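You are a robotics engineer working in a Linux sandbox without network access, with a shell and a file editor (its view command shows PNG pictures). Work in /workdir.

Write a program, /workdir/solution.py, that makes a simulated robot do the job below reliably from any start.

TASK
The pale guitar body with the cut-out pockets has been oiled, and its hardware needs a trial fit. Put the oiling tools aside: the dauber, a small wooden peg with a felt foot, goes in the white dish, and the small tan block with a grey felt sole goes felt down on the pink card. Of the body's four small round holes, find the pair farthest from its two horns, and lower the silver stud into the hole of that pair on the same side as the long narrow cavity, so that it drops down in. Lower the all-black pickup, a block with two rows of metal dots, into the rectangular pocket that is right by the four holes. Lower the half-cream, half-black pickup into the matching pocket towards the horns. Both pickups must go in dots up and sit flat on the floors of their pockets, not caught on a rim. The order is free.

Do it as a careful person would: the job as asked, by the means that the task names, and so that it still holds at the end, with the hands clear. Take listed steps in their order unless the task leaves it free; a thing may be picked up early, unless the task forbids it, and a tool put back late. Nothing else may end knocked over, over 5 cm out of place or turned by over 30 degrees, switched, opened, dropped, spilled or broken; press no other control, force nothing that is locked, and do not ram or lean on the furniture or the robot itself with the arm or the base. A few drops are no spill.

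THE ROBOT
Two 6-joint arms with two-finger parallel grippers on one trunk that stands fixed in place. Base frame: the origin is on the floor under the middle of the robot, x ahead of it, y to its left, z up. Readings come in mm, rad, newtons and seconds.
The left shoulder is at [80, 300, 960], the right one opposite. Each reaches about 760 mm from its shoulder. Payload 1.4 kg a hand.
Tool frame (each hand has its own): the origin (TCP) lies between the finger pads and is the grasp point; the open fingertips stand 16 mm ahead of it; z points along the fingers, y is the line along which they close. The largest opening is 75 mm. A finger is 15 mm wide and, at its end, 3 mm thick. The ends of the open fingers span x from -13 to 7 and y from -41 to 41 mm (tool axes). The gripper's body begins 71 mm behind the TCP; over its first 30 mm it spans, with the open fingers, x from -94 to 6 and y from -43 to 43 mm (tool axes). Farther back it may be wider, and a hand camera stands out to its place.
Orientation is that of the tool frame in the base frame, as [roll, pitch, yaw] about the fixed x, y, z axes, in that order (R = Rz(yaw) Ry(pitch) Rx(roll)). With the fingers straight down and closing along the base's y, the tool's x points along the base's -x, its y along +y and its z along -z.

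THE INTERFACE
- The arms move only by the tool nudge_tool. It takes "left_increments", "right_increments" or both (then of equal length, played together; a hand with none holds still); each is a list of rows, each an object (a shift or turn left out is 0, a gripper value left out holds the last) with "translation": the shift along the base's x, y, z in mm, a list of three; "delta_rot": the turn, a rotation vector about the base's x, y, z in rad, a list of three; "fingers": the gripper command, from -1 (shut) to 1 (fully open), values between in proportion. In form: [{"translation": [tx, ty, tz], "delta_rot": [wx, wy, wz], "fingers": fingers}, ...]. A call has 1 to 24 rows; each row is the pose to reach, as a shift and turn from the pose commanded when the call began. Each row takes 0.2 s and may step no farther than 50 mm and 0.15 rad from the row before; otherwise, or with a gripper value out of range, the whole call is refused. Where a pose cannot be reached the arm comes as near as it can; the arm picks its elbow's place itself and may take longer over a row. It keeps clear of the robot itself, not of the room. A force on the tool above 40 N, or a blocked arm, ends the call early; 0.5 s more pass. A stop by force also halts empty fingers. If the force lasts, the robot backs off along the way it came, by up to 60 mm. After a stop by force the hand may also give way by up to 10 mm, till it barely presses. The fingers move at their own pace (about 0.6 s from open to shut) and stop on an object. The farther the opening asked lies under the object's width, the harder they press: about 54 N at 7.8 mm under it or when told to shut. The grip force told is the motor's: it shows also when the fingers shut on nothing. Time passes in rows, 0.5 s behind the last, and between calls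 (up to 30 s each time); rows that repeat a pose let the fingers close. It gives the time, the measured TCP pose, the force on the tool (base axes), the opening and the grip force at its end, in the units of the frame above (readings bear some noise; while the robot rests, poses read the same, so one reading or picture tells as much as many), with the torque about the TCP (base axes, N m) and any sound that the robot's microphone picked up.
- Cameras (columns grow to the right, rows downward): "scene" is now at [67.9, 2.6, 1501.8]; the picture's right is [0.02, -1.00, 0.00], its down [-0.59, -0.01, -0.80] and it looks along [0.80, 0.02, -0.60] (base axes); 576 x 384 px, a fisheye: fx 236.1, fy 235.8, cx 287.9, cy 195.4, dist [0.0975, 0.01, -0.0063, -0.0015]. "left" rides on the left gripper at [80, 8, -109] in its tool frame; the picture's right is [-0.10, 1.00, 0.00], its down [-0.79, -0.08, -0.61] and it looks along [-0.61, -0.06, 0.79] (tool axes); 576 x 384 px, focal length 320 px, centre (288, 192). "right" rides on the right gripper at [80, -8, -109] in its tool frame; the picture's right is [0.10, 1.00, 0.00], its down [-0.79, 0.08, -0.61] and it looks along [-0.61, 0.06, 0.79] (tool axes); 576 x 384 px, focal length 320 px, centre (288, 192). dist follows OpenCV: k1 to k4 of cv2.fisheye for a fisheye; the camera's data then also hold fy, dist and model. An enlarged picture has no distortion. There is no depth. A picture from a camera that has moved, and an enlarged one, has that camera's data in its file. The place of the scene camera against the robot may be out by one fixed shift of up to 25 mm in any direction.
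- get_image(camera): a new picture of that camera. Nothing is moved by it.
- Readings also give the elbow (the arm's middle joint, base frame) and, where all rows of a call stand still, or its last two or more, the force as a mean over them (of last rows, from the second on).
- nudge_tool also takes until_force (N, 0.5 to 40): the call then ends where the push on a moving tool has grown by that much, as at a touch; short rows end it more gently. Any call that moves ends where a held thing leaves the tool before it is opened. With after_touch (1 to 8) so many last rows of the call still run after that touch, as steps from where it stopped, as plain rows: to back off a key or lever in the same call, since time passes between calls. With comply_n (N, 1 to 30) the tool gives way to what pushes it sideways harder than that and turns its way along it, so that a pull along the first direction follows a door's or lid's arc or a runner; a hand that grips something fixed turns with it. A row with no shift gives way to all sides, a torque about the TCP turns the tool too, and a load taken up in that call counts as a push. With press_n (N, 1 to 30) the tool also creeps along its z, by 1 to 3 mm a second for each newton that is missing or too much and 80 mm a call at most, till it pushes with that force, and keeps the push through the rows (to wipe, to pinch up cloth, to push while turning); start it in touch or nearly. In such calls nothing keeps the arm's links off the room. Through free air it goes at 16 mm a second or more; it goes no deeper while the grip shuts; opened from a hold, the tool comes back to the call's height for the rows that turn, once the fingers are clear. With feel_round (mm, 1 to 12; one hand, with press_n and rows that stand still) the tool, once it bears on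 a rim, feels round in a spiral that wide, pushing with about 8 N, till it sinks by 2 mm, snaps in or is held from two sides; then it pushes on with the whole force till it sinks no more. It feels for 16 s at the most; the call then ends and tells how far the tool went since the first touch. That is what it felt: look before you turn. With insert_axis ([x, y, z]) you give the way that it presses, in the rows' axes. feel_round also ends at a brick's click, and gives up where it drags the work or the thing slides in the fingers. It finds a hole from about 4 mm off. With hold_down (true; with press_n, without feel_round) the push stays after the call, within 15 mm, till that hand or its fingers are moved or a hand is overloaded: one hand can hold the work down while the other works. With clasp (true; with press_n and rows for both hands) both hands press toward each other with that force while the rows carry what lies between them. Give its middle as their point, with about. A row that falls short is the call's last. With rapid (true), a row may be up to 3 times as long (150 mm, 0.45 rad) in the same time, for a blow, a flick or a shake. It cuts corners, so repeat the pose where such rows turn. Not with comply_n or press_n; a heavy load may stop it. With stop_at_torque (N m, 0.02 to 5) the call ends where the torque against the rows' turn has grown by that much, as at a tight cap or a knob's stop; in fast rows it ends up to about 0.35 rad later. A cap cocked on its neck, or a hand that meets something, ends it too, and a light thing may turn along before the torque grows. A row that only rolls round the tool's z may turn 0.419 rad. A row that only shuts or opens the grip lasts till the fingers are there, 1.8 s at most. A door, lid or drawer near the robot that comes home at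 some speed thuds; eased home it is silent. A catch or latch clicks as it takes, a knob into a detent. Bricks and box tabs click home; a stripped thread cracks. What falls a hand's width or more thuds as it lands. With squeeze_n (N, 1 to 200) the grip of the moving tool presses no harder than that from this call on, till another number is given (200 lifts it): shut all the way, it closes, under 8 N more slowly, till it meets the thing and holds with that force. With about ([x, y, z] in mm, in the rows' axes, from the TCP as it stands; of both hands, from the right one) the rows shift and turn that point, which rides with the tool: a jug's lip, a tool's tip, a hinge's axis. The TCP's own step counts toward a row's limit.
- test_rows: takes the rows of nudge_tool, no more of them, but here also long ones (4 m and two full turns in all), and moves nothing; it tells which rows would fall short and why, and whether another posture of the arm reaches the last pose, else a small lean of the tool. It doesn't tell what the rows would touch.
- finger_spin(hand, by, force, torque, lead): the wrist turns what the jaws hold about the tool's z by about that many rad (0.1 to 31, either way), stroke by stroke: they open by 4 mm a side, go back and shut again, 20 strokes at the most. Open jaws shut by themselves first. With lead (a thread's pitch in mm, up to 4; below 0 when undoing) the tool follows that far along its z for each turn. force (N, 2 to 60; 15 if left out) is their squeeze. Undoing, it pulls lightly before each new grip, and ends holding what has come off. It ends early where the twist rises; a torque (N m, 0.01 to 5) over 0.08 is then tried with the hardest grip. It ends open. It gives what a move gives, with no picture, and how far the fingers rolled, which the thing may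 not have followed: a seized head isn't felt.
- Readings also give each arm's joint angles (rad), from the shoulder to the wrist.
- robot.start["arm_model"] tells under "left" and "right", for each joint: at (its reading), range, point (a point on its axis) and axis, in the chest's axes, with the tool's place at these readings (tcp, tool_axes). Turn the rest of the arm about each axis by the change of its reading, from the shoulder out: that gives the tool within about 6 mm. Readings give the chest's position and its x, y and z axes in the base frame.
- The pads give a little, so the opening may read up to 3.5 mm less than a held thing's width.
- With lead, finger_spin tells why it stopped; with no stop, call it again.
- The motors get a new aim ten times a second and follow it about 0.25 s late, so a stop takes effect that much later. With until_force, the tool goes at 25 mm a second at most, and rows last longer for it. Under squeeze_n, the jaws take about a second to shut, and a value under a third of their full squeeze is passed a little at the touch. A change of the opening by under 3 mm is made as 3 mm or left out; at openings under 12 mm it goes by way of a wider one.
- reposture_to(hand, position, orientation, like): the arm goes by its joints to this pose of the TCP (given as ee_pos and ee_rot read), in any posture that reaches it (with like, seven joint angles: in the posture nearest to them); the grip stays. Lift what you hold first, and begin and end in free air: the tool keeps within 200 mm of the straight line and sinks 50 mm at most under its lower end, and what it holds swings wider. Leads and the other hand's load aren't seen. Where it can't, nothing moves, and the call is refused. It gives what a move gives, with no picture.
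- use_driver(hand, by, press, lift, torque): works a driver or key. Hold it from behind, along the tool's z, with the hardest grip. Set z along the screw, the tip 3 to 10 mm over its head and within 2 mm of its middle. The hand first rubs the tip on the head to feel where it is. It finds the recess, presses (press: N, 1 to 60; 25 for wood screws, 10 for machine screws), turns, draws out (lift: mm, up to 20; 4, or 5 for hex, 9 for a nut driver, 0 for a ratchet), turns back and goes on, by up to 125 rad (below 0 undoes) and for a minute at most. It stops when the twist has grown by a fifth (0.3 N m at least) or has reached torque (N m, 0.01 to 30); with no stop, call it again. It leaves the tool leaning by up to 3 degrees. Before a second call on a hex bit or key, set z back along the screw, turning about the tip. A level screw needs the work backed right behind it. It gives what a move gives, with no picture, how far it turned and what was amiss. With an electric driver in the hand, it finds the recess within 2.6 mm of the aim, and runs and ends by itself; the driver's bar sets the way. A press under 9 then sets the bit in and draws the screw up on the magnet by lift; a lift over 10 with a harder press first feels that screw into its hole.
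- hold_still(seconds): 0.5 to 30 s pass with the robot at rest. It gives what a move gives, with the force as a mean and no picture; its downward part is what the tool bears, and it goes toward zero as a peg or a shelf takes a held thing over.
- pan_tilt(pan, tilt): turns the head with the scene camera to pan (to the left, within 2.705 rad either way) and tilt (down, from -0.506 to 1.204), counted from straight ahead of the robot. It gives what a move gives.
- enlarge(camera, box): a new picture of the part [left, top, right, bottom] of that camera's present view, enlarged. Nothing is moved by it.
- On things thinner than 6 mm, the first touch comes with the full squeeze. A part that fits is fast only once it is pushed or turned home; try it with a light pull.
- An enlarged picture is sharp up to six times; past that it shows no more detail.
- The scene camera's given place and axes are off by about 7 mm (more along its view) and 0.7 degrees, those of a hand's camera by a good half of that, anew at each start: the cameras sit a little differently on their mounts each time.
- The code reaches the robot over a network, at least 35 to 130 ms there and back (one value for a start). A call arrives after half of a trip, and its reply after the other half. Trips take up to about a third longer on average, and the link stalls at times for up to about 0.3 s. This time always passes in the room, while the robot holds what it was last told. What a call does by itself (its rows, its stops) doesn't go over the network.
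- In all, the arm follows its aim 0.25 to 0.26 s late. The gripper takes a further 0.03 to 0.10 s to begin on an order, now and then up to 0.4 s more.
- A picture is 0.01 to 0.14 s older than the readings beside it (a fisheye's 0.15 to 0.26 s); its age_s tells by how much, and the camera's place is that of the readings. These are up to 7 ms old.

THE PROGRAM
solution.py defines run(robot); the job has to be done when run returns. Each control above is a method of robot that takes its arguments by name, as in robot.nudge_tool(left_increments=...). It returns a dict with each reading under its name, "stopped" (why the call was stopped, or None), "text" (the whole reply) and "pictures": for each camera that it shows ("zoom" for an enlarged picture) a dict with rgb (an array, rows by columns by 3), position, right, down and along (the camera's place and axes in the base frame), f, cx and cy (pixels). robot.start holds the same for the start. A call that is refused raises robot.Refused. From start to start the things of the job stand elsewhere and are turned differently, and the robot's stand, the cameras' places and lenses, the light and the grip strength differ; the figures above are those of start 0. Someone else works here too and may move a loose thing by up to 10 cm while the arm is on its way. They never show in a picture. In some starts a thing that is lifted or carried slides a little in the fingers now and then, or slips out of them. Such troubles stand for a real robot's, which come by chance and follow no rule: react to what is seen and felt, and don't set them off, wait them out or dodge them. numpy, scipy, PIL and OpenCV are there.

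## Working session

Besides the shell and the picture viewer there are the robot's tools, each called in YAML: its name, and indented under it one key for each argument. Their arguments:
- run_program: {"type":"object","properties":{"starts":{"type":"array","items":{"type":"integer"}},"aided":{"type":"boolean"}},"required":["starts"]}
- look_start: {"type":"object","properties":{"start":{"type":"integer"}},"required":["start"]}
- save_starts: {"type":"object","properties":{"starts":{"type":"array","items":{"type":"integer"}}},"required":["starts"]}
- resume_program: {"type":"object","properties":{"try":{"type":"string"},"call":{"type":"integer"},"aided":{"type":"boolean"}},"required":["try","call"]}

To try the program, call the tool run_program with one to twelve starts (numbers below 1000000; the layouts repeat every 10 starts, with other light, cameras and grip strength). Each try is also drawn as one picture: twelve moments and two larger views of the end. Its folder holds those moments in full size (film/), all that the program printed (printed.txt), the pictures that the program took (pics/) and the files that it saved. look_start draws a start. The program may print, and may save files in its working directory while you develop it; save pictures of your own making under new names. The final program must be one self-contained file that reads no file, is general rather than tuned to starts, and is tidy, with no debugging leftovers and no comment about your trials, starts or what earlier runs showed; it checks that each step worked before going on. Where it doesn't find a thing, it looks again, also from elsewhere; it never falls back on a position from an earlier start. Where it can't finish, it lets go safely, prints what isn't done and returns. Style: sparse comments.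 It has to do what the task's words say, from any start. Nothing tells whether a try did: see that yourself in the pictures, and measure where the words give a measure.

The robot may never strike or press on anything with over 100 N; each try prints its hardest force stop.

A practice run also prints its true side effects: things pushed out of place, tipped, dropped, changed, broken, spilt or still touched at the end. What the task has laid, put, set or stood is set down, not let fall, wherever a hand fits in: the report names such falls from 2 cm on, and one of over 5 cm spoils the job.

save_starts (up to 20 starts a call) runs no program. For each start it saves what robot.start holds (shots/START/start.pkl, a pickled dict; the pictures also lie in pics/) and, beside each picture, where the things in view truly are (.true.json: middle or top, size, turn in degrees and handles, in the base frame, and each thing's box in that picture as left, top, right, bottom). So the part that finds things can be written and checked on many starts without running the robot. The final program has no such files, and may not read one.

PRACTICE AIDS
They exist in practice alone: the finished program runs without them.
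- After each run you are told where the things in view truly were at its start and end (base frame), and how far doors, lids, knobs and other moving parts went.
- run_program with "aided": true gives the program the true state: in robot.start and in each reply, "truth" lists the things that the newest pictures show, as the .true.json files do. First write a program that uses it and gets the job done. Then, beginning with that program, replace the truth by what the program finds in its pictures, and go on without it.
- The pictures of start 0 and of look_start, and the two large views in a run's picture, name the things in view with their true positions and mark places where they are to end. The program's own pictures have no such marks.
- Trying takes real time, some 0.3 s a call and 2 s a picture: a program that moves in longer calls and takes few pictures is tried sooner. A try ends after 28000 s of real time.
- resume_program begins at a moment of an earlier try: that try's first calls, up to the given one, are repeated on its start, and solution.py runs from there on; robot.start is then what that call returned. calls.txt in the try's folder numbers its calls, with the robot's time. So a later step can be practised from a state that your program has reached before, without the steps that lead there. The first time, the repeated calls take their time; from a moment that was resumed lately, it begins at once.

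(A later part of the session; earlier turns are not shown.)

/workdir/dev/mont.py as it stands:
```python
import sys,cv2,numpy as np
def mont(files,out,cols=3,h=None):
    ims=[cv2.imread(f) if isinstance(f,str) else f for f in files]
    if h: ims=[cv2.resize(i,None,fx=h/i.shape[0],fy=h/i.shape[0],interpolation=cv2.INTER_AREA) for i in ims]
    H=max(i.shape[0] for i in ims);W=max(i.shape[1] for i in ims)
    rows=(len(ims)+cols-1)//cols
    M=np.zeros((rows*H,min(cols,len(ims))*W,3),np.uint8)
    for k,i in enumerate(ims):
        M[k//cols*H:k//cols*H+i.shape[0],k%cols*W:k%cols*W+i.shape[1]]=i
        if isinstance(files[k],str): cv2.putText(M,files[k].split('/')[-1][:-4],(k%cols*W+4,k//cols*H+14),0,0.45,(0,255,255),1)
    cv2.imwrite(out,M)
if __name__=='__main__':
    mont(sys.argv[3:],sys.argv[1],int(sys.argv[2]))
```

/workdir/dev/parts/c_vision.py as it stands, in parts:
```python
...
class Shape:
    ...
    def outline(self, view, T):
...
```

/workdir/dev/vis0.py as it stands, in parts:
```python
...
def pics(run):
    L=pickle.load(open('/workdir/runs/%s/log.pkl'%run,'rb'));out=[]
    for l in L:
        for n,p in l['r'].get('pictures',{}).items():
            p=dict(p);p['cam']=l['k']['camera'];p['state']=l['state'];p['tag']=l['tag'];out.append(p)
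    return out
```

```bash
cd /workdir; python3 - <<'E'
import sys; sys.path.insert(0,'dev')
from vis0 import *
for run in ('005_start8','005_start6','005_start2','006_start8','006_start7','003_start0','007_start3'):
    P=pics(run)
    print(run,[(i,p['cam'][0],p['tag'],int(p['f'])) for i,p in enumerate(P)])
E
ls runs/006_start8 runs/006_start8/pics | head -60; cat shots/8/pics/000_scene.true.json
```

```text
005_start8 [(0, 's', '', 236), (1, 's', '', 821), (2, 's', '', 1358), (3, 's', '', 1360), (4, 's', '', 2148), (5, 's', '', 1991), (6, 's', '', 1804), (7, 's', '', 1913), (8, 's', '', 1988), (9, 's', '', 1689), (10, 's', '', 1777), (11, 'r', '', 320), (12, 'r', '', 427), (13, 'r', '', 320), (14, 'r', '', 615), (15, 'r', '', 320), (16, 'r', '', 615), (17, 'l', '', 320), (18, 'l', '', 427), (19, 'l', '', 320), (20, 'l', '', 615)]
005_start6 [(0, 's', '', 236), (1, 's', '', 803), (2, 's', '', 1309), (3, 's', '', 1384), (4, 's', '', 2148), (5, 's', '', 1901), (6, 's', '', 1981), (7, 's', '', 1812), (8, 's', '', 2080), (9, 's', '', 1804), (10, 's', '', 1855), (11, 'r', '', 320), (12, 'r', '', 427), (13, 'r', '', 320), (14, 'r', '', 615), (15, 'r', '', 320), (16, 'r', '', 615), (17, 'l', '', 320), (18, 'l', '', 427), (19, 'l', '', 320), (20, 'l', '', 615)]
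005_start2 [(0, 's', '', 236), (1, 's', '', 814), (2, 's', '', 1338), (3, 's', '', 1374), (4, 's', '', 2148), (5, 's', '', 1935), (6, 's', '', 1785), (7, 's', '', 1844), (8, 's', '', 2036), (9, 's', '', 1692), (10, 's', '', 1668), (11, 'r', '', 320), (12, 'r', '', 427), (13, 'r', '', 320), (14, 'r', '', 615), (15, 'r', '', 320), (16, 'r', '', 615), (17, 'l', '', 320), (18, 'l', '', 427), (19, 'l', '', 320), (20, 'l', '', 615)]
006_start8 [(0, 's', '', 236), (1, 's', 'g', 823), (2, 's', 'g', 1358), (3, 's', 'g', 1361), (4, 's', 'g', 1804), (5, 's', 'g', 1916), (6, 'r', 'fing', 320), (7, 'r', 'fing', 854), (8, 'r', 'fing', 320), (9, 'r', 'fing', 854), (10, 'r', 'fing', 320), (11, 'r', 'fing', 854), (12, 'r', 'fing', 320), (13, 'r', 'fing', 854), (14, 'r', 'fing', 320), (15, 'r', 'fing', 854), (16, 'r', 'fing', 320), (17, 'r', 'fing', 854), (18, 'r', 'stud', 320), (19, 'r', 'stud', 1282), (20, 'r', 'dauber', 320), (21, 'r', 'dauber', 710), (22, 'r', 'cream', 320), (23, 'r', 'cream', 707), (24, 'r', 'cream', 320), (25, 'r', 'cream', 837), (26, 's', 'side', 1059), (27, 's', 'side', 2080), (28, 'l', 'fing', 320), (29, 'l', 'fing', 854), (30, 'l', 'fing', 320), (31, 'l', 'fing', 854), (32, 'l', 'fing', 320), (33, 'l', 'fing', 854), (34, 'l', 'fing', 320), (35, 'l', 'fing', 854), (36, 'l', 'fing', 320), (37, 'l', 'fing', 854), (38, 'l', 'fing', 320), (39, 'l', 'fing', 854), (40, 'l', 'block', 320), (41, 'l', 'block', 641), (42, 'l', 'black', 320), (43, 'l', 'black', 707)]
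006_start7 [(0, 's', '', 236), (1, 's', 'g', 814), (2, 's', 'g', 1338), (3, 's', 'g', 1372), (4, 's', 'g', 1964), (5, 's', 'g', 1850), (6, 'r', 'fing', 320), (7, 'r', 'fing', 854), (8, 'r', 'fing', 320), (9, 'r', 'fing', 854), (10, 'r', 'fing', 320), (11, 'r', 'fing', 854), (12, 'r', 'fing', 320), (13, 'r', 'fing', 854), (14, 'r', 'fing', 320), (15, 'r', 'fing', 854), (16, 'r', 'fing', 320), (17, 'r', 'fing', 854), (18, 'r', 'stud', 320), (19, 'r', 'stud', 1282), (20, 'r', 'dauber', 320), (21, 'r', 'dauber', 710), (22, 'r', 'cream', 320), (23, 'r', 'cream', 710), (24, 'r', 'cream', 320), (25, 'r', 'cream', 837), (26, 's', 'side', 1059), (27, 's', 'side', 2080), (28, 'l', 'fing', 320), (29, 'l', 'fing', 854), (30, 'l', 'fing', 320), (31, 'l', 'fing', 854), (32, 'l', 'fing', 320), (33, 'l', 'fing', 854), (34, 'l', 'fing', 320), (35, 'l', 'fing', 854), (36, 'l', 'fing', 320), (37, 'l', 'fing', 854), (38, 'l', 'fing', 320), (39, 'l', 'fing', 854), (40, 'l', 'block', 320), (41, 'l', 'block', 641), (42, 'l', 'black', 320), (43, 'l', 'black', 710)]
003_start0 [(0, 's', '', 236), (1, 'r', '', 320), (2, 'r', '', 320), (3, 's', '', 875), (4, 'r', '', 320), (5, 's', '', 875), (6, 'l', '', 320), (7, 'l', '', 320), (8, 'l', '', 641)]
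007_start3 []
runs/006_start8:
calls.txt
film
film.png
log.pkl
pics
printed.txt
solution.py

runs/006_start8/pics:
000_left.json
000_left.png
000_right.json
000_right.png
000_scene.json
000_scene.png
007_scene.json
007_scene.png
008_zoom.json
008_zoom.png
009_zoom.json
009_zoom.png
010_zoom.json
010_zoom.png
011_zoom.json
011_zoom.png
012_zoom.json
012_zoom.png
015_right.json
015_right.png
016_zoom.json
016_zoom.png
019_right.json
019_right.png
020_zoom.json
020_zoom.png
022_right.json
022_right.png
023_zoom.json
023_zoom.png
025_right.json
025_right.png
026_zoom.json
026_zoom.png
029_right.json
029_right.png
030_zoom.json
030_zoom.png
032_right.json
032_right.png
033_zoom.json
033_zoom.png
036_right.json
036_right.png
038_zoom.json
038_zoom.png
041_right.json
041_right.png
042_zoom.json
042_zoom.png
{"time_s": 0.0, "things": [{"name": "bridge stud", "centre": [550.0, -200.0, 918.0], "size": [13.0, 13.0, 36.0], "yaw": -90.0, "tilt": 0, "foot_top_z": [900.0, 937.0], "box": [365, 283, 371, 293]}, {"name": "lower tailpiece hole", "top": [522.0, 78.0, 916.0], "size": [10.0, 10.0], "yaw": -15.0}, {"name": "felt oil dauber", "centre": [564.0, -113.0, 943.0], "size": [28.0, 27.0, 64.0], "yaw": -90.0, "tilt": 0, "foot_top_z": [911.0, 975.0], "box": [334, 270, 345, 288]}, {"name": "white oil dish", "centre": [584.0, -450.0, 918.0], "size": [74.0, 72.0, 37.0], "yaw": 3.0, "tilt": 0, "foot_top_z": [900.0, 937.0], "box": [427, 267, 451, 288]}, {"name": "felt waxing block", "centre": [530.0, 190.0, 958.0], "size": [60.0, 40.0, 32.0], "yaw": -90.0, "tilt": 0, "foot_top_z": [942.0, 974.0], "box": [225, 267, 250, 286]}, {"name": "build card", "centre": [447.0, 302.0, 901.0], "size": [127.0, 76.0, 2.0], "yaw": 76.0, "tilt": 0, "foot_top_z": [900.0, 902.0], "box": [181, 288, 223, 324]}, {"name":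 "black pickup", "centre": [559.0, 351.0, 910.0], "size": [34.0, 67.0, 20.0], "yaw": 31.0, "tilt": 0, "foot_top_z": [900.0, 919.0], "box": [193, 265, 207, 280]}, {"name": "bridge pickup pocket", "top": [563.0, -5.0, 924.0], "size": [38.0, 72.0], "yaw": -90.0}, {"name": "cream striped pickup", "centre": [460.0, -220.0, 910.0], "size": [34.0, 67.0, 20.0], "yaw": -90.0, "tilt": 0, "foot_top_z": [900.0, 919.0], "box": [368, 303, 389, 329]}, {"name": "neck pickup pocket", "top": [564.0, -103.0, 924.0], "size": [38.0, 72.0], "yaw": -90.0}, {"name": "hardware drawer", "centre": [600.0, -360.0, 740.0], "handles": [[368.0, -360.0, 755.0]], "moves": "slides", "axis": [-1.0, 0.0, 0.0], "now": 0.0, "shut_open": [0.0, 360.0], "box": [346, 332, 470, 377]}, {"name": "tool drawer", "centre": [600.0, 420.0, 740.0], "handles": [[368.0, 420.0, 755.0]], "moves": "slides", "axis": [-1.0, 0.0, 0.0], "now": 0.0, "shut_open": [0.0, 360.0], "box": [119, 315, 229, 355]}, {"name": "guitar body", "centre": [569.0, -6.0, 921.0], "size": [435.0, 330.0, 42.0], "yaw": -90.0, "tilt": 0, "foot_top_z": [900.0, 942.0], "box": [229, 237, 371, 328]}, {"name": "drilled stud holder", "centre": [705.0, -350.0, 911.0], "size": [104.0, 34.0, 22.0], "yaw": -108.0, "tilt": 0, "foot_top_z": [900.0, 922.0], "box": [384, 247, 415, 266]}, {"name": "clamp drawer", "centre": [600.0, 30.0, 740.0], "handles": [[368.0, 30.0, 755.0]], "moves": "slides", "axis": [-1.0, 0.0, 0.0], "now": 0.0, "shut_open": [0.0, 360.0], "box": [224, 339, 353, 365]}]}
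```

look_start:
  start: 8

```text
time_s: 0.0
left_ee_pos: [308.8, 300.5, 885.8]
left_ee_rot: [-3.135, 0.014, -3.14]
left_contact_force: [-0.1, 0.5, -0.6]
left_moment: [-0.04, -0.02, 0.0]
left_finger_gap: 74.9
left_gripper_force: 0.0
left_joint angles: [-0.005, 0.136, 0.0, 2.061, 0.932, 1.564, -0.003]
left_elbow: [116.1, 300.0, 1222.2]
right_ee_pos: [306.6, -300.5, 884.6]
right_ee_rot: [3.136, 0.005, -3.141]
right_contact_force: [-0.6, -0.6, -0.8]
right_moment: [0.0, -0.02, 0.0]
right_finger_gap: 74.9
right_gripper_force: 0.1
right_joint angles: [-0.005, 0.138, 0.0, 2.065, 0.934, 1.566, -0.003]
right_elbow: [115.8, -300.0, 1222.0]
chest position: [-0.0, 0.0, 960.1]
chest axes: [[1.0, 0.0, 0.0], [0.0, 1.0, 0.0], [0.0, 0.0, 1.0]]
head pan, tilt: [0.093, 0.527]
pictures: runs/008_start8/pics/000_scene.png, runs/008_start8/pics/000_right.png, runs/008_start8/pics/000_left.png
```

```bash
cd /workdir; python3 - <<'E'
import sys; sys.path.insert(0,'dev')
from vis0 import *
from mont import mont
P=pics('006_start8')
mont([P[i]['rgb'][...,::-1] for i in (18,19,20,21,22,23,24,25,40,41,42,43)],'m.png',3)
P=pics('005_start8')
mont([P[i]['rgb'][...,::-1] for i in (1,4,5,6,7,8,9,10,2)],'m0.png',3)
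E
```

```text
(no output)
```

View /workdir/m.png

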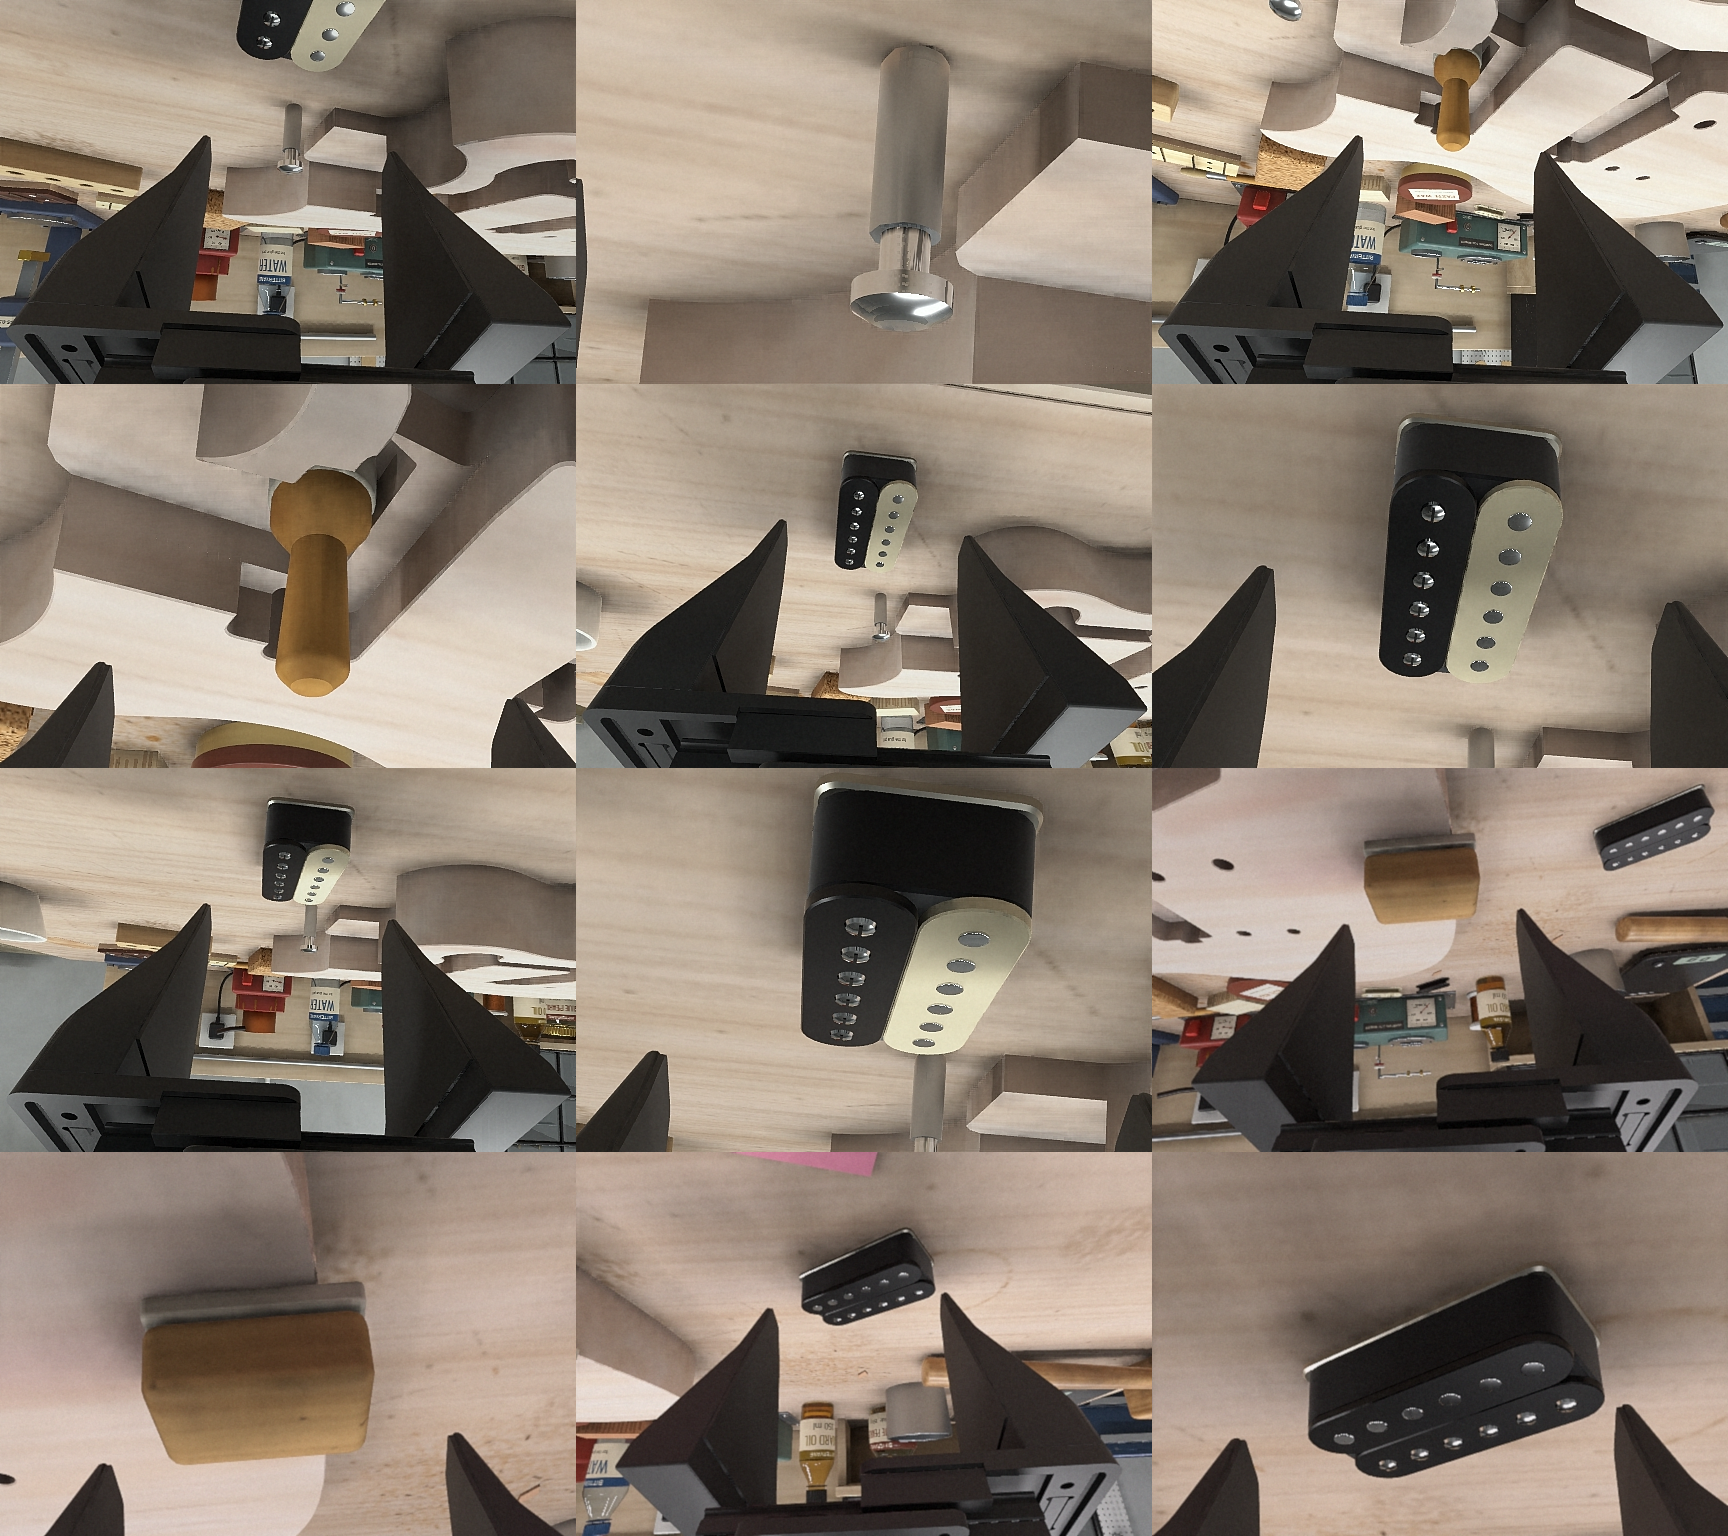

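View /workdir/m0.png

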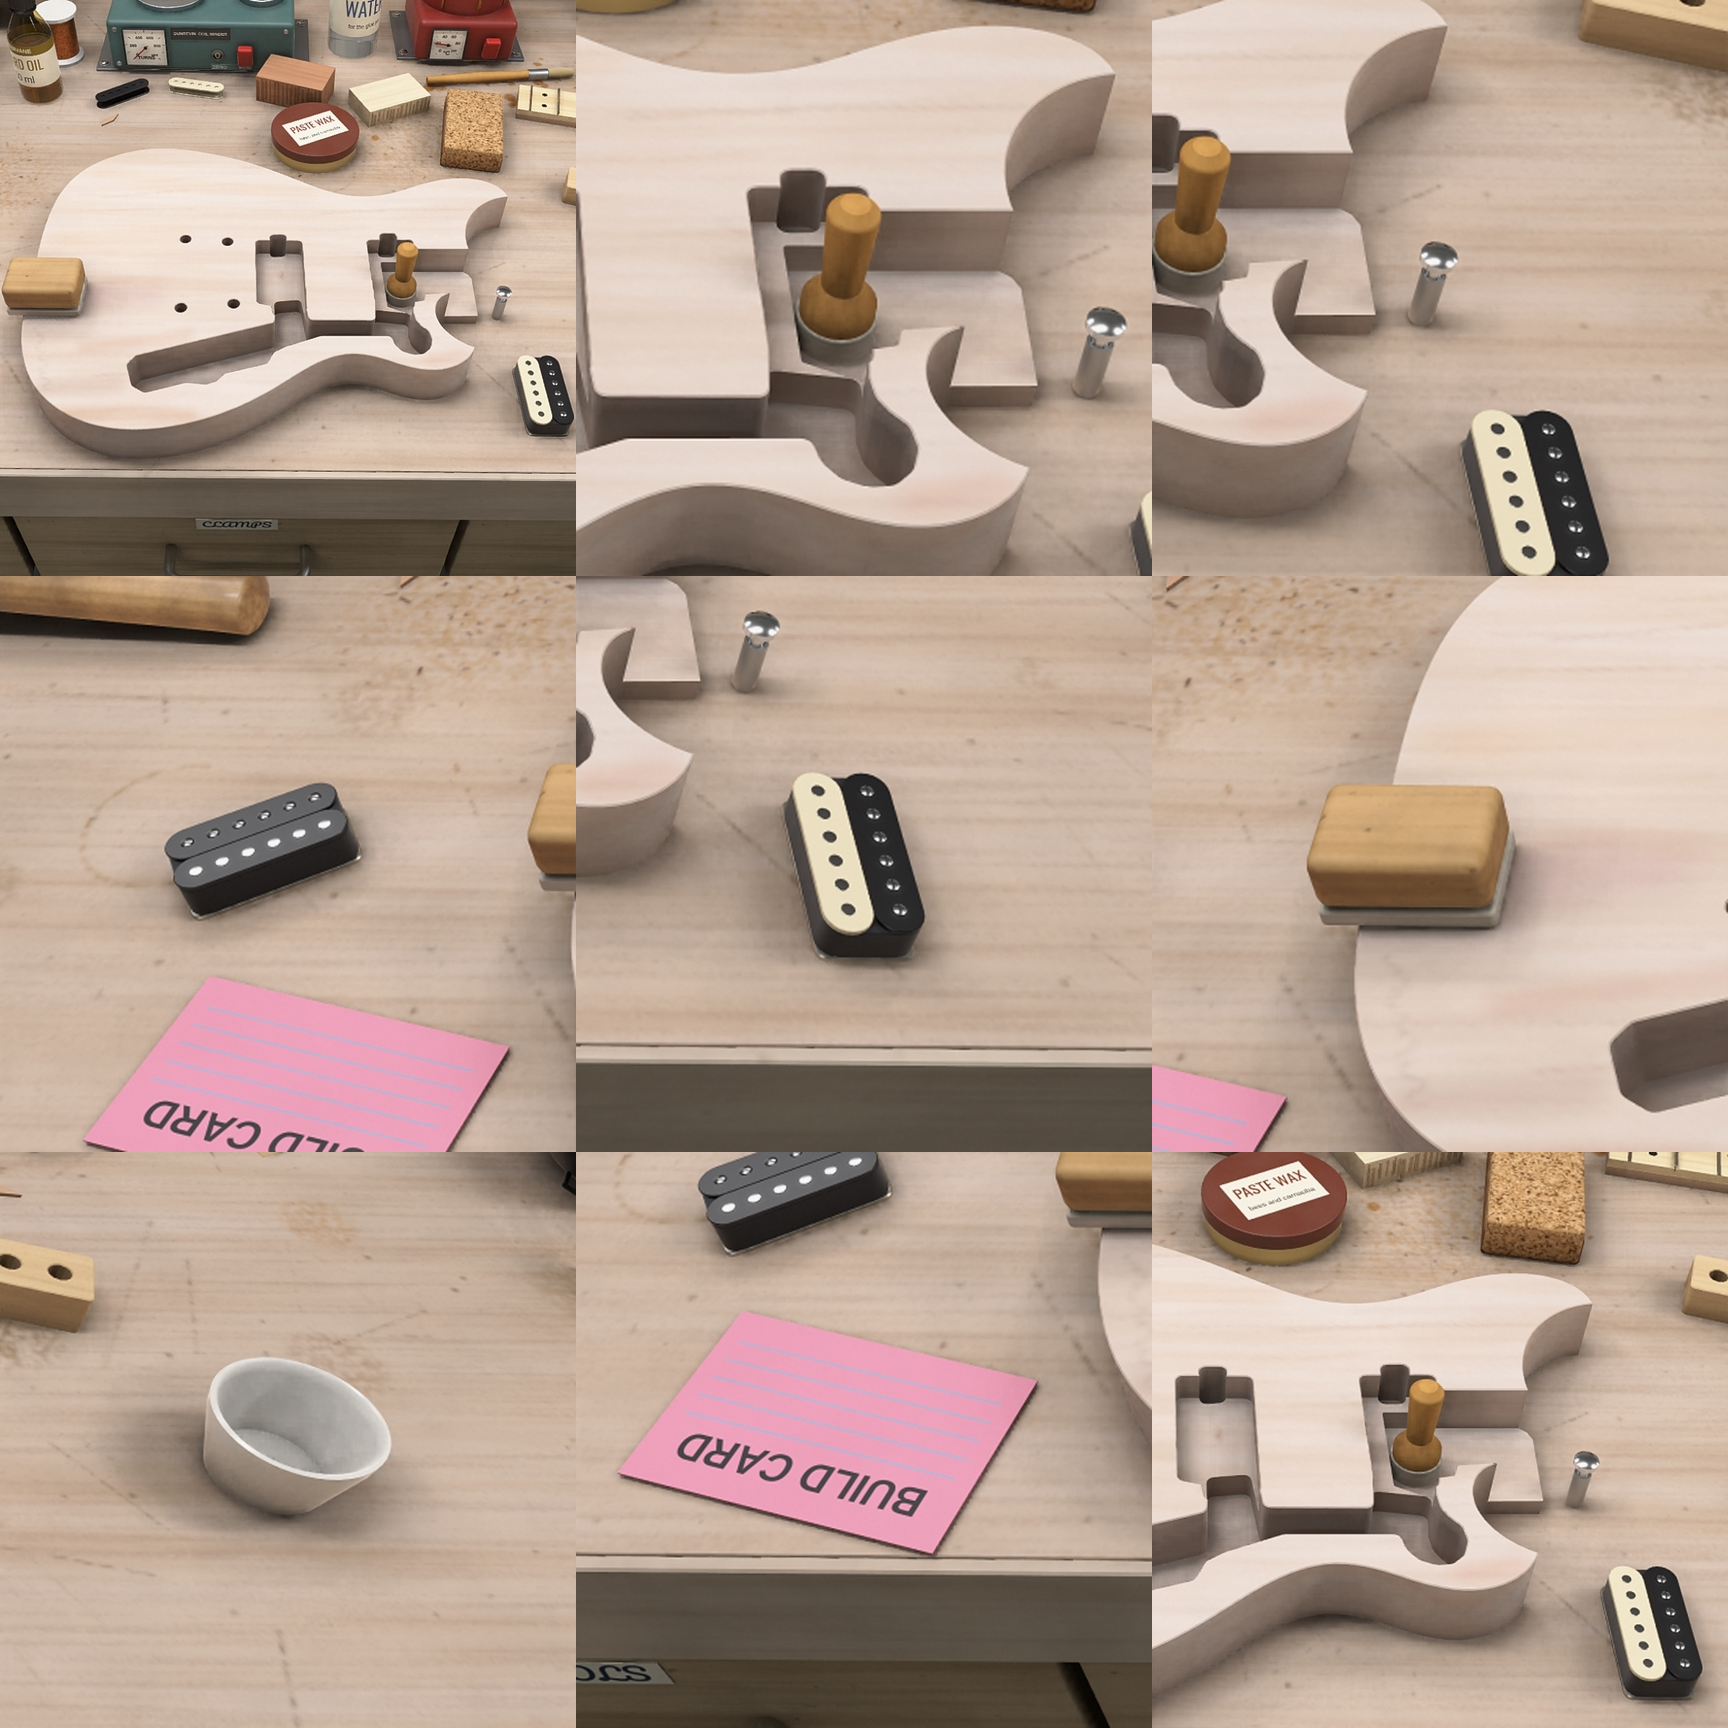

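```bash
cd /workdir; python3 - <<'E'
import pickle,numpy as np
np.set_printoptions(precision=3,suppress=True,linewidth=200)
for s in (0,8):
    st=pickle.load(open(f'shots/{s}/start.pkl','rb'))
    m=st['arm_model']['right']
    for k,v in m.items(): print(k,np.array(v).tolist())
print([k for k in st])
E
sed -n 1,200p runs/007_start3/printed.txt | cut -c1-170 | head -64
```

```text
at [-0.00367, 0.46565, 0.0, 1.62734, 1.0465, 1.57778, -0.00506]
range [[-2.58309, 3.01942], [-1.53589, 2.05949], [0.0, 0.0], [0.03491, 3.05433], [-1.53589, 1.53589], [0.03491, 3.10669], [-2.05949, 2.05949]]
point [[60.0, -300.0, -40.9], [80.0, -300.0, 0.0], [80.0, -300.0, 0.0], [198.6, -300.5, 235.9], [440.8, -301.4, 165.7], [480.5, -301.6, 91.7], [441.0, -301.7, 56.4]]
axis [[0.0, 0.0, 1.0], [0.0037, 1.0, 0.0], [0.0, 0.0, 0.0], [0.0037, 1.0, 0.0], [0.0037, 1.0, 0.0], [-1.0, 0.0037, -0.0019], [0.0019, -0.0069, -1.0]]
slides [False, False, False, False, False, False, False]
tcp [397.3, -302.6, -74.7]
tool_axes [[-1.0, -0.0014, -0.0019], [-0.0013, 1.0, -0.0069], [0.0019, -0.0069, -1.0]]
at [-0.00471, 0.13736, 0.0, 2.06542, 0.9334, 1.56608, -0.00419]
range [[-2.58309, 3.01942], [-1.53589, 2.05949], [0.0, 0.0], [0.03491, 3.05433], [-1.53589, 1.53589], [0.03491, 3.10669], [-2.05949, 2.05949]]
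point [[60.0, -300.0, -40.9], [80.0, -300.1, 0.0], [80.0, -300.1, 0.0], [116.2, -300.2, 261.5], [349.3, -301.3, 165.2], [389.2, -301.5, 91.4], [349.8, -301.2, 55.9]]
axis [[0.0, 0.0, 1.0], [0.0047, 1.0, 0.0], [0.0, 0.0, 0.0], [0.0047, 1.0, 0.0], [0.0047, 1.0, 0.0], [-1.0, 0.0047, -0.0052], [0.0052, 0.0047, -1.0]]
slides [False, False, False, False, False, False, False]
tcp [306.5, -300.5, -75.4]
tool_axes [[-1.0, 0.0005, -0.0052], [0.0005, 1.0, 0.0047], [0.0052, 0.0047, -1.0]]
['stopped', 'text', 'time_s', 'left_ee_pos', 'left_ee_rot', 'left_contact_force', 'left_moment', 'left_finger_gap', 'left_gripper_force', 'left_joint angles', 'left_elbow', 'right_ee_pos', 'right_ee_rot', 'right_contact_force', 'right_moment', 'right_finger_gap', 'right_gripper_force', 'right_joint angles', 'right_elbow', 'chest position', 'chest axes', 'head pan, tilt', 'pictures', 'arm_model']
hold cmd [ 2.5  5.6 -1.8 -5.8  1.   0.4] q [  0.1  -8.4  20.5 -17.1  -0.9   0. ] p [ 0.4  0.5 -0.5] F [1.3, 0.6, 0.8]
hold cmd [ 2.5  5.6 -1.8 -5.8  1.   0.4] q [  0.1  -6.   15.5 -13.5  -0.9   0. ] p [ 0.4  0.5 -0.5] F [0.9, 0.1, 0.2]
hold cmd [ 2.5  5.6 -1.8 -5.8  1.   0.4] q [  0.1  -6.   15.5 -13.5  -0.9   0. ] p [ 0.4  0.5 -0.5] F [0.6, 0.7, 0.3]
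hold cmd [ 2.5  5.6 -1.8 -5.8  1.   0.4] q [  0.1  -6.3  16.6 -14.2  -0.9   0. ] p [ 0.4  0.5 -0.6] F [0.5, 0.3, 0.4]
hold cmd [ 2.5  5.6 -1.8 -5.8  1.   0.4] q [  0.1  -6.3  16.6 -14.2  -0.9   0. ] p [ 0.4  0.5 -0.6] F [1.2, 1.2, 1.1]
hold cmd [ 2.5  5.6 -1.8 -5.8  1.   0.4] q [  0.1  -6.3  16.6 -14.2  -0.9   0. ] p [ 0.4  0.5 -0.6] F [0.9, 0.3, 0.6]
hold cmd [ 2.5  5.6 -1.8 -5.8  1.   0.4] q [  0.1  -6.3  16.6 -14.2  -0.9   0. ] p [ 0.4  0.5 -0.6] F [1.1, 0.2, 1.1]
hold cmd [ 2.5  5.6 -1.8 -5.8  1.   0.4] q [  0.1  -6.7  17.7 -15.   -0.9   0. ] p [ 0.4  0.5 -0.7] F [1.4, 1.1, 0.4]
still cmd [ 2.5  5.6 -1.8 -5.8  1.   0.4] q [  0.1  -6.7  17.7 -15.   -0.9   0. ] p [ 0.4  0.5 -0.7] F [0.7, 0.7, 0.7]
still cmd [ 2.5  5.6 -1.8 -5.8  1.   0.4] q [  0.1  -7.1  18.8 -15.7  -0.9   0. ] p [ 0.4  0.5 -0.8] F [1.9, 1.2, 1.8]
still cmd [ 2.5  5.6 -1.8 -5.8  1.   0.4] q [  0.1  -7.1  18.8 -15.7  -0.9   0. ] p [ 0.4  0.5 -0.8] F [0.2, 0.7, 1.3]
J2 cmd [ 2.5  9.6 -1.8 -5.8  1.   0.4] q [ -0.9  -4.6  26.8 -20.2  -1.6  -0.6] p [ 0.8  0.2 -4.6] F [-10.6, -6.6, -5.3]
J2 cmd [ 2.5 13.6 -1.8 -5.8  1.   0.4] q [  2.3  -9.8  45.1 -33.3   1.4   0.2] p [ 0.2  1.5 -6.7] F [0.6, -0.1, 0.9]
J2 cmd [ 2.5 17.6 -1.8 -5.8  1.   0.4] q [  0.4   6.5  25.  -19.5  -1.2  -1. ] p [  1.1   1.2 -10.4] F [6.8, 3.5, 3.1]
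J2 cmd [ 2.5 21.6 -1.8 -5.8  1.   0.4] q [  0.7   6.6  26.9 -21.5  -1.   -0.8] p [  1.2   1.4 -10.9] F [-1.1, -1.1, -0.2]
J2 cmd [ 2.5 25.6 -1.8 -5.8  1.   0.4] q [  2.3   7.1  38.8 -28.   -1.4  -1.1] p [  0.6   2.2 -14.8] F [-4.2, -3.0, -2.0]
J2 cmd [ 2.5 29.6 -1.8 -5.8  1.   0.4] q [  1.9   2.3  48.1 -35.4  -1.6  -1.4] p [  0.8   2.1 -14.5] F [4.3, 1.5, 2.0]
J2 cmd [ 2.5 33.6 -1.8 -5.8  1.   0.4] q [  2.9  36.7 -18.6   8.9   0.2  -0.6] p [  1.3   2.8 -15.3] F [5.1, 3.3, 2.6]
J2 cmd [ 2.5 37.6 -1.8 -5.8  1.   0.4] q [ 2.4 30.   8.  -8.1 -0.2 -0.9] p [  1.4   2.6 -19.1] F [3.6, 2.7, 2.3]
J2 cmd [ 2.5 33.6 -1.8 -5.8  1.   0.4] q [ 2.  31.9  4.9 -3.8 -0.5 -1.2] p [  1.2   2.2 -19.6] F [-5.0, -2.5, -2.2]
J2 cmd [ 2.5 29.6 -1.8 -5.8  1.   0.4] q [  1.5  24.7  20.3 -17.   -2.   -1.5] p [  1.6   2.4 -19.4] F [-8.3, -6.7, -3.4]
J2 cmd [ 2.5 25.6 -1.8 -5.8  1.   0.4] q [  1.9  22.4  19.7 -16.1  -0.7  -1.3] p [  1.4   2.3 -18. ] F [-1.6, -2.2, -2.9]
J2 cmd [ 2.5 21.6 -1.8 -5.8  1.   0.4] q [  1.3  20.9  14.  -13.9  -0.5  -0.3] p [  1.7   2.1 -15.3] F [10.2, 6.6, 3.8]
J2 cmd [ 2.5 17.6 -1.8 -5.8  1.   0.4] q [  1.4  21.5  14.7 -13.2   0.6  -0.2] p [  1.6   1.9 -16. ] F [-1.3, -0.5, -1.7]
J2 cmd [ 2.5 13.6 -1.8 -5.8  1.   0.4] q [  1.9  14.7  13.1 -13.8  -0.2   0. ] p [  1.3   2.2 -11.4] F [8.4, 5.0, 3.1]
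J2 cmd [ 2.5  9.6 -1.8 -5.8  1.   0.4] q [  1.7  21.7 -15.5   4.8  -1.3  -0.1] p [ 1.2  2.2 -7.3] F [-2.0, -2.4, -1.7]
J2 cmd [ 2.5  5.6 -1.8 -5.8  1.   0.4] q [ 2.  12.9  2.8 -8.7 -1.   0.1] p [ 1.2  2.4 -7.2] F [4.8, 1.9, 1.7]
J1 cmd [ 3.5  5.6 -1.8 -5.8  1.   0.4] q [ 2.  12.9  2.8 -8.7 -1.   0.1] p [ 1.2  2.4 -7.2] F [4.9, 2.8, 2.1]
J1 cmd [ 4.5  5.6 -1.8 -5.8  1.   0.4] q [ 2.7 11.4  4.2 -8.6 -2.  -0.8] p [ 0.7  2.7 -6.9] F [8.7, 4.9, 3.7]
J1 cmd [ 5.5  5.6 -1.8 -5.8  1.   0.4] q [ 2.9 17.3 -6.6 -1.8 -1.8 -0.7] p [ 0.8  2.9 -7.2] F [0.1, -0.9, -1.5]
J1 cmd [ 6.5  5.6 -1.8 -5.8  1.   0.4] q [  5.2  19.8 -12.9   2.1  -0.9   0.2] p [ 0.2  4.  -6.8] F [-1.3, -1.1, -1.2]
J1 cmd [ 7.5  5.6 -1.8 -5.8  1.   0.4] q [ 5.3 13.8 -0.6 -6.2 -0.8  0.3] p [ 0.1  4.  -6.8] F [1.5, -0.6, -0.4]
J1 cmd [ 8.5  5.6 -1.8 -5.8  1.   0.4] q [  6.7   8.3  12.3 -12.6   0.1   1.3] p [-0.7  4.3 -7.6] F [3.9, 3.1, 2.2]
J1 cmd [ 9.5  5.6 -1.8 -5.8  1.   0.4] q [  6.5   3.9  23.2 -19.2  -0.    1.1] p [-0.8  4.1 -8.3] F [6.7, 3.6, 3.1]
J1 cmd [10.5  5.6 -1.8 -5.8  1.   0.4] q [  6.8   4.3  23.4 -19.7   0.2   1.3] p [-0.8  4.3 -8.5] F [2.7, 1.4, 0.8]
J1 cmd [11.5  5.6 -1.8 -5.8  1.   0.4] q [ 9.6 11.6 -0.4 -6.1 -0.6  0.4] p [-1.4  6.  -5.6] F [-2.1, -0.7, -1.8]
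J1 cmd [12.5  5.6 -1.8 -5.8  1.   0.4] q [ 9.6 12.  -1.6 -5.4 -0.6  0.4] p [-1.4  6.  -5.5] F [-1.1, -1.5, -1.9]
J1 cmd [11.5  5.6 -1.8 -5.8  1.   0.4] q [ 8.6 12.7 -3.3 -4.4 -0.9  1.2] p [-1.1  5.6 -5.4] F [-0.5, -1.3, -1.1]
J1 cmd [10.5  5.6 -1.8 -5.8  1.   0.4] q [  9.6   7.2  10.9 -15.1   0.8   1.8] p [-1.1  6.  -6.1] F [-2.3, -1.8, -1.5]
J1 cmd [ 9.5  5.6 -1.8 -5.8  1.   0.4] q [  8.3  10.7   3.6 -11.3  -0.1   0.9] p [-0.5  5.6 -5.9] F [0.7, -0.3, 0.2]
J1 cmd [ 8.5  5.6 -1.8 -5.8  1.   0.4] q [  8.3  10.    5.8 -12.8  -0.1   0.9] p [-0.5  5.6 -6.1] F [-5.6, -2.9, -3.3]
J1 cmd [ 7.5  5.6 -1.8 -5.8  1.   0.4] q [  7.5  10.9   2.8 -10.7   0.8   1.8] p [-0.2  5.1 -5.8] F [-0.5, 0.4, 0.2]
J1 cmd [ 6.5  5.6 -1.8 -5.8  1.   0.4] q [  5.8  10.9   3.2 -11.2  -0.5   0.6] p [ 0.3  4.4 -5.9] F [-0.8, -1.2, -0.9]
J1 cmd [ 5.5  5.6 -1.8 -5.8  1.   0.4] q [ 5.7 12.2  0.5 -9.7 -0.5  0.5] p [ 0.4  4.4 -5.8] F [-1.3, -1.4, -1.7]
J1 cmd [ 4.5  5.6 -1.8 -5.8  1.   0.4] q [ 5.7 12.5 -0.6 -9.  -0.5  0.5] p [ 0.4  4.4 -5.7] F [-1.4, 0.4, -1.2]
J1 cmd [ 3.5  5.6 -1.8 -5.8  1.   0.4] q [ 5.7 12.5 -0.6 -9.  -0.5  0.5] p [ 0.4  4.4 -5.7] F [-0.8, -0.5, -1.1]
J1 cmd [ 2.5  5.6 -1.8 -5.8  1.   0.4] q [ 4.6 13.2 -1.8 -8.4 -0.6  0.4] p [ 0.8  3.9 -5.7] F [-1.7, -1.3, -1.4]
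J5 cmd [ 2.5  5.6 -1.8 -5.8  3.   0.4] q [  5.3   7.9   9.2 -14.    6.1   0.9] p [ 0.8  3.1 -6. ] F [4.5, 2.9, 1.4]
J5 cmd [ 2.5  5.6 -1.8 -5.8  5.   0.4] q [  5.6   8.1   9.3 -14.3   6.6   0.5] p [ 0.8  3.2 -6.1] F [3.4, 2.0, 1.2]
J5 cmd [ 2.5  5.6 -1.8 -5.8  7.   0.4] q [  5.6   8.1   9.3 -14.3   6.6   0.5] p [ 0.8  3.2 -6.1] F [2.8, 1.5, 0.9]
J5 cmd [ 2.5  5.6 -1.8 -5.8  9.   0.4] q [  5.6   8.1   9.3 -14.3   6.6   0.5] p [ 0.8  3.2 -6.1] F [2.8, 1.9, 1.1]
J5 cmd [ 2.5  5.6 -1.8 -5.8 11.   0.4] q [  4.5   7.4  10.6 -14.9   6.5   0.4] p [ 1.1  2.6 -6.1] F [3.1, 2.2, 1.2]
J5 cmd [ 2.5  5.6 -1.8 -5.8 13.   0.4] q [ 4.9 12.   1.2 -9.  12.5  1.4] p [ 1.6  2.1 -6. ] F [3.1, 0.5, 0.3]
J5 cmd [ 2.5  5.6 -1.8 -5.8 15.   0.4] q [ 4.9 12.   1.2 -9.  12.5  1.4] p [ 1.6  2.1 -6. ] F [2.1, 1.3, 0.2]
J5 cmd [ 2.5  5.6 -1.8 -5.8 17.   0.4] q [ 4.9 12.   1.2 -9.  12.5  1.4] p [ 1.6  2.1 -6. ] F [2.3, 1.9, 0.1]
J5 cmd [ 2.5  5.6 -1.8 -5.8 15.   0.4] q [ 4.9 12.3  0.  -8.3 12.5  1.4] p [ 1.6  2.1 -5.9] F [2.5, 1.4, 0.5]
J5 cmd [ 2.5  5.6 -1.8 -5.8 13.   0.4] q [ 4.8 11.8  1.  -8.7 12.4  1.3] p [ 1.6  2.  -5.9] F [2.6, 1.9, 0.8]
J5 cmd [ 2.5  5.6 -1.8 -5.8 11.   0.4] q [  6.1   6.7  11.2 -15.7  12.    0.8] p [ 1.1  2.7 -5.8] F [8.3, 4.2, 3.9]
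J5 cmd [ 2.5  5.6 -1.8 -5.8  9.   0.4] q [  4.7  10.2   4.9 -12.1  11.6   0.5] p [ 1.7  2.1 -6. ] F [2.7, 2.2, 0.9]
J5 cmd [ 2.5  5.6 -1.8 -5.8  7.   0.4] q [  4.   10.9   3.7 -11.5   7.6   1.4] p [ 1.6  2.4 -6. ] F [1.9, 1.2, 0.3]
J5 cmd [ 2.5  5.6 -1.8 -5.8  5.   0.4] q [  4.   11.3   2.6 -10.8   7.6   1.4] p [ 1.6  2.4 -5.9] F [0.4, 0.4, -0.2]
J5 cmd [ 2.5  5.6 -1.8 -5.8  3.   0.4] q [  3.9   8.   10.6 -15.6   7.5   1.4] p [ 1.5  2.3 -6.4] F [-2.0, -1.8, -1.3]
J5 cmd [ 2.5  5.6 -1.8 -5.8  1.   0.4] q [  4.    9.3   7.  -13.3   6.2   0. ] p [ 1.4  2.5 -6.1] F [1.3, 1.1, 0.0]
J4 cmd [ 2.5  5.6 -1.8 -2.8  1.   0.4] q [  4.8   1.5  29.9 -21.3   2.6   0.6] p [-0.4  2.6 -9.1] F [-3.3, -2.2, -3.1]
```

```bash
cd /workdir; python3 - <<'E'
import numpy as np,cv2
C=np.array(open('dev/outline.txt').read().split(),float).reshape(-1,2)/10
im=np.full((1000,1300,3),255,np.uint8)
s=2.8
P=np.c_[650-C[:,1]*s,500-C[:,0]*s]
cv2.polylines(im,[(P*16).astype(np.int32)],True,(0,0,0),1,cv2.LINE_AA,4)
for i,p in enumerate(P):
    cv2.circle(im,tuple(p.astype(int)),2,(0,0,255),-1)
    if i%8==0: cv2.putText(im,str(i),tuple((p+[3,-3]).astype(int)),0,0.4,(255,0,0),1)
cv2.imwrite('m.png',im)
import pickle
S,Cd,H,r=pickle.load(open('dev/ba2.pkl','rb'));print(H,r)
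E
```

```text
[[-47.0316075   85.59694033]
 [ 34.37530226  87.29652452]
 [-42.55416967  41.5108773 ]
 [ 31.13943327  49.25552182]] [4.91848458 4.82902601 4.95745258 4.79098051]
```

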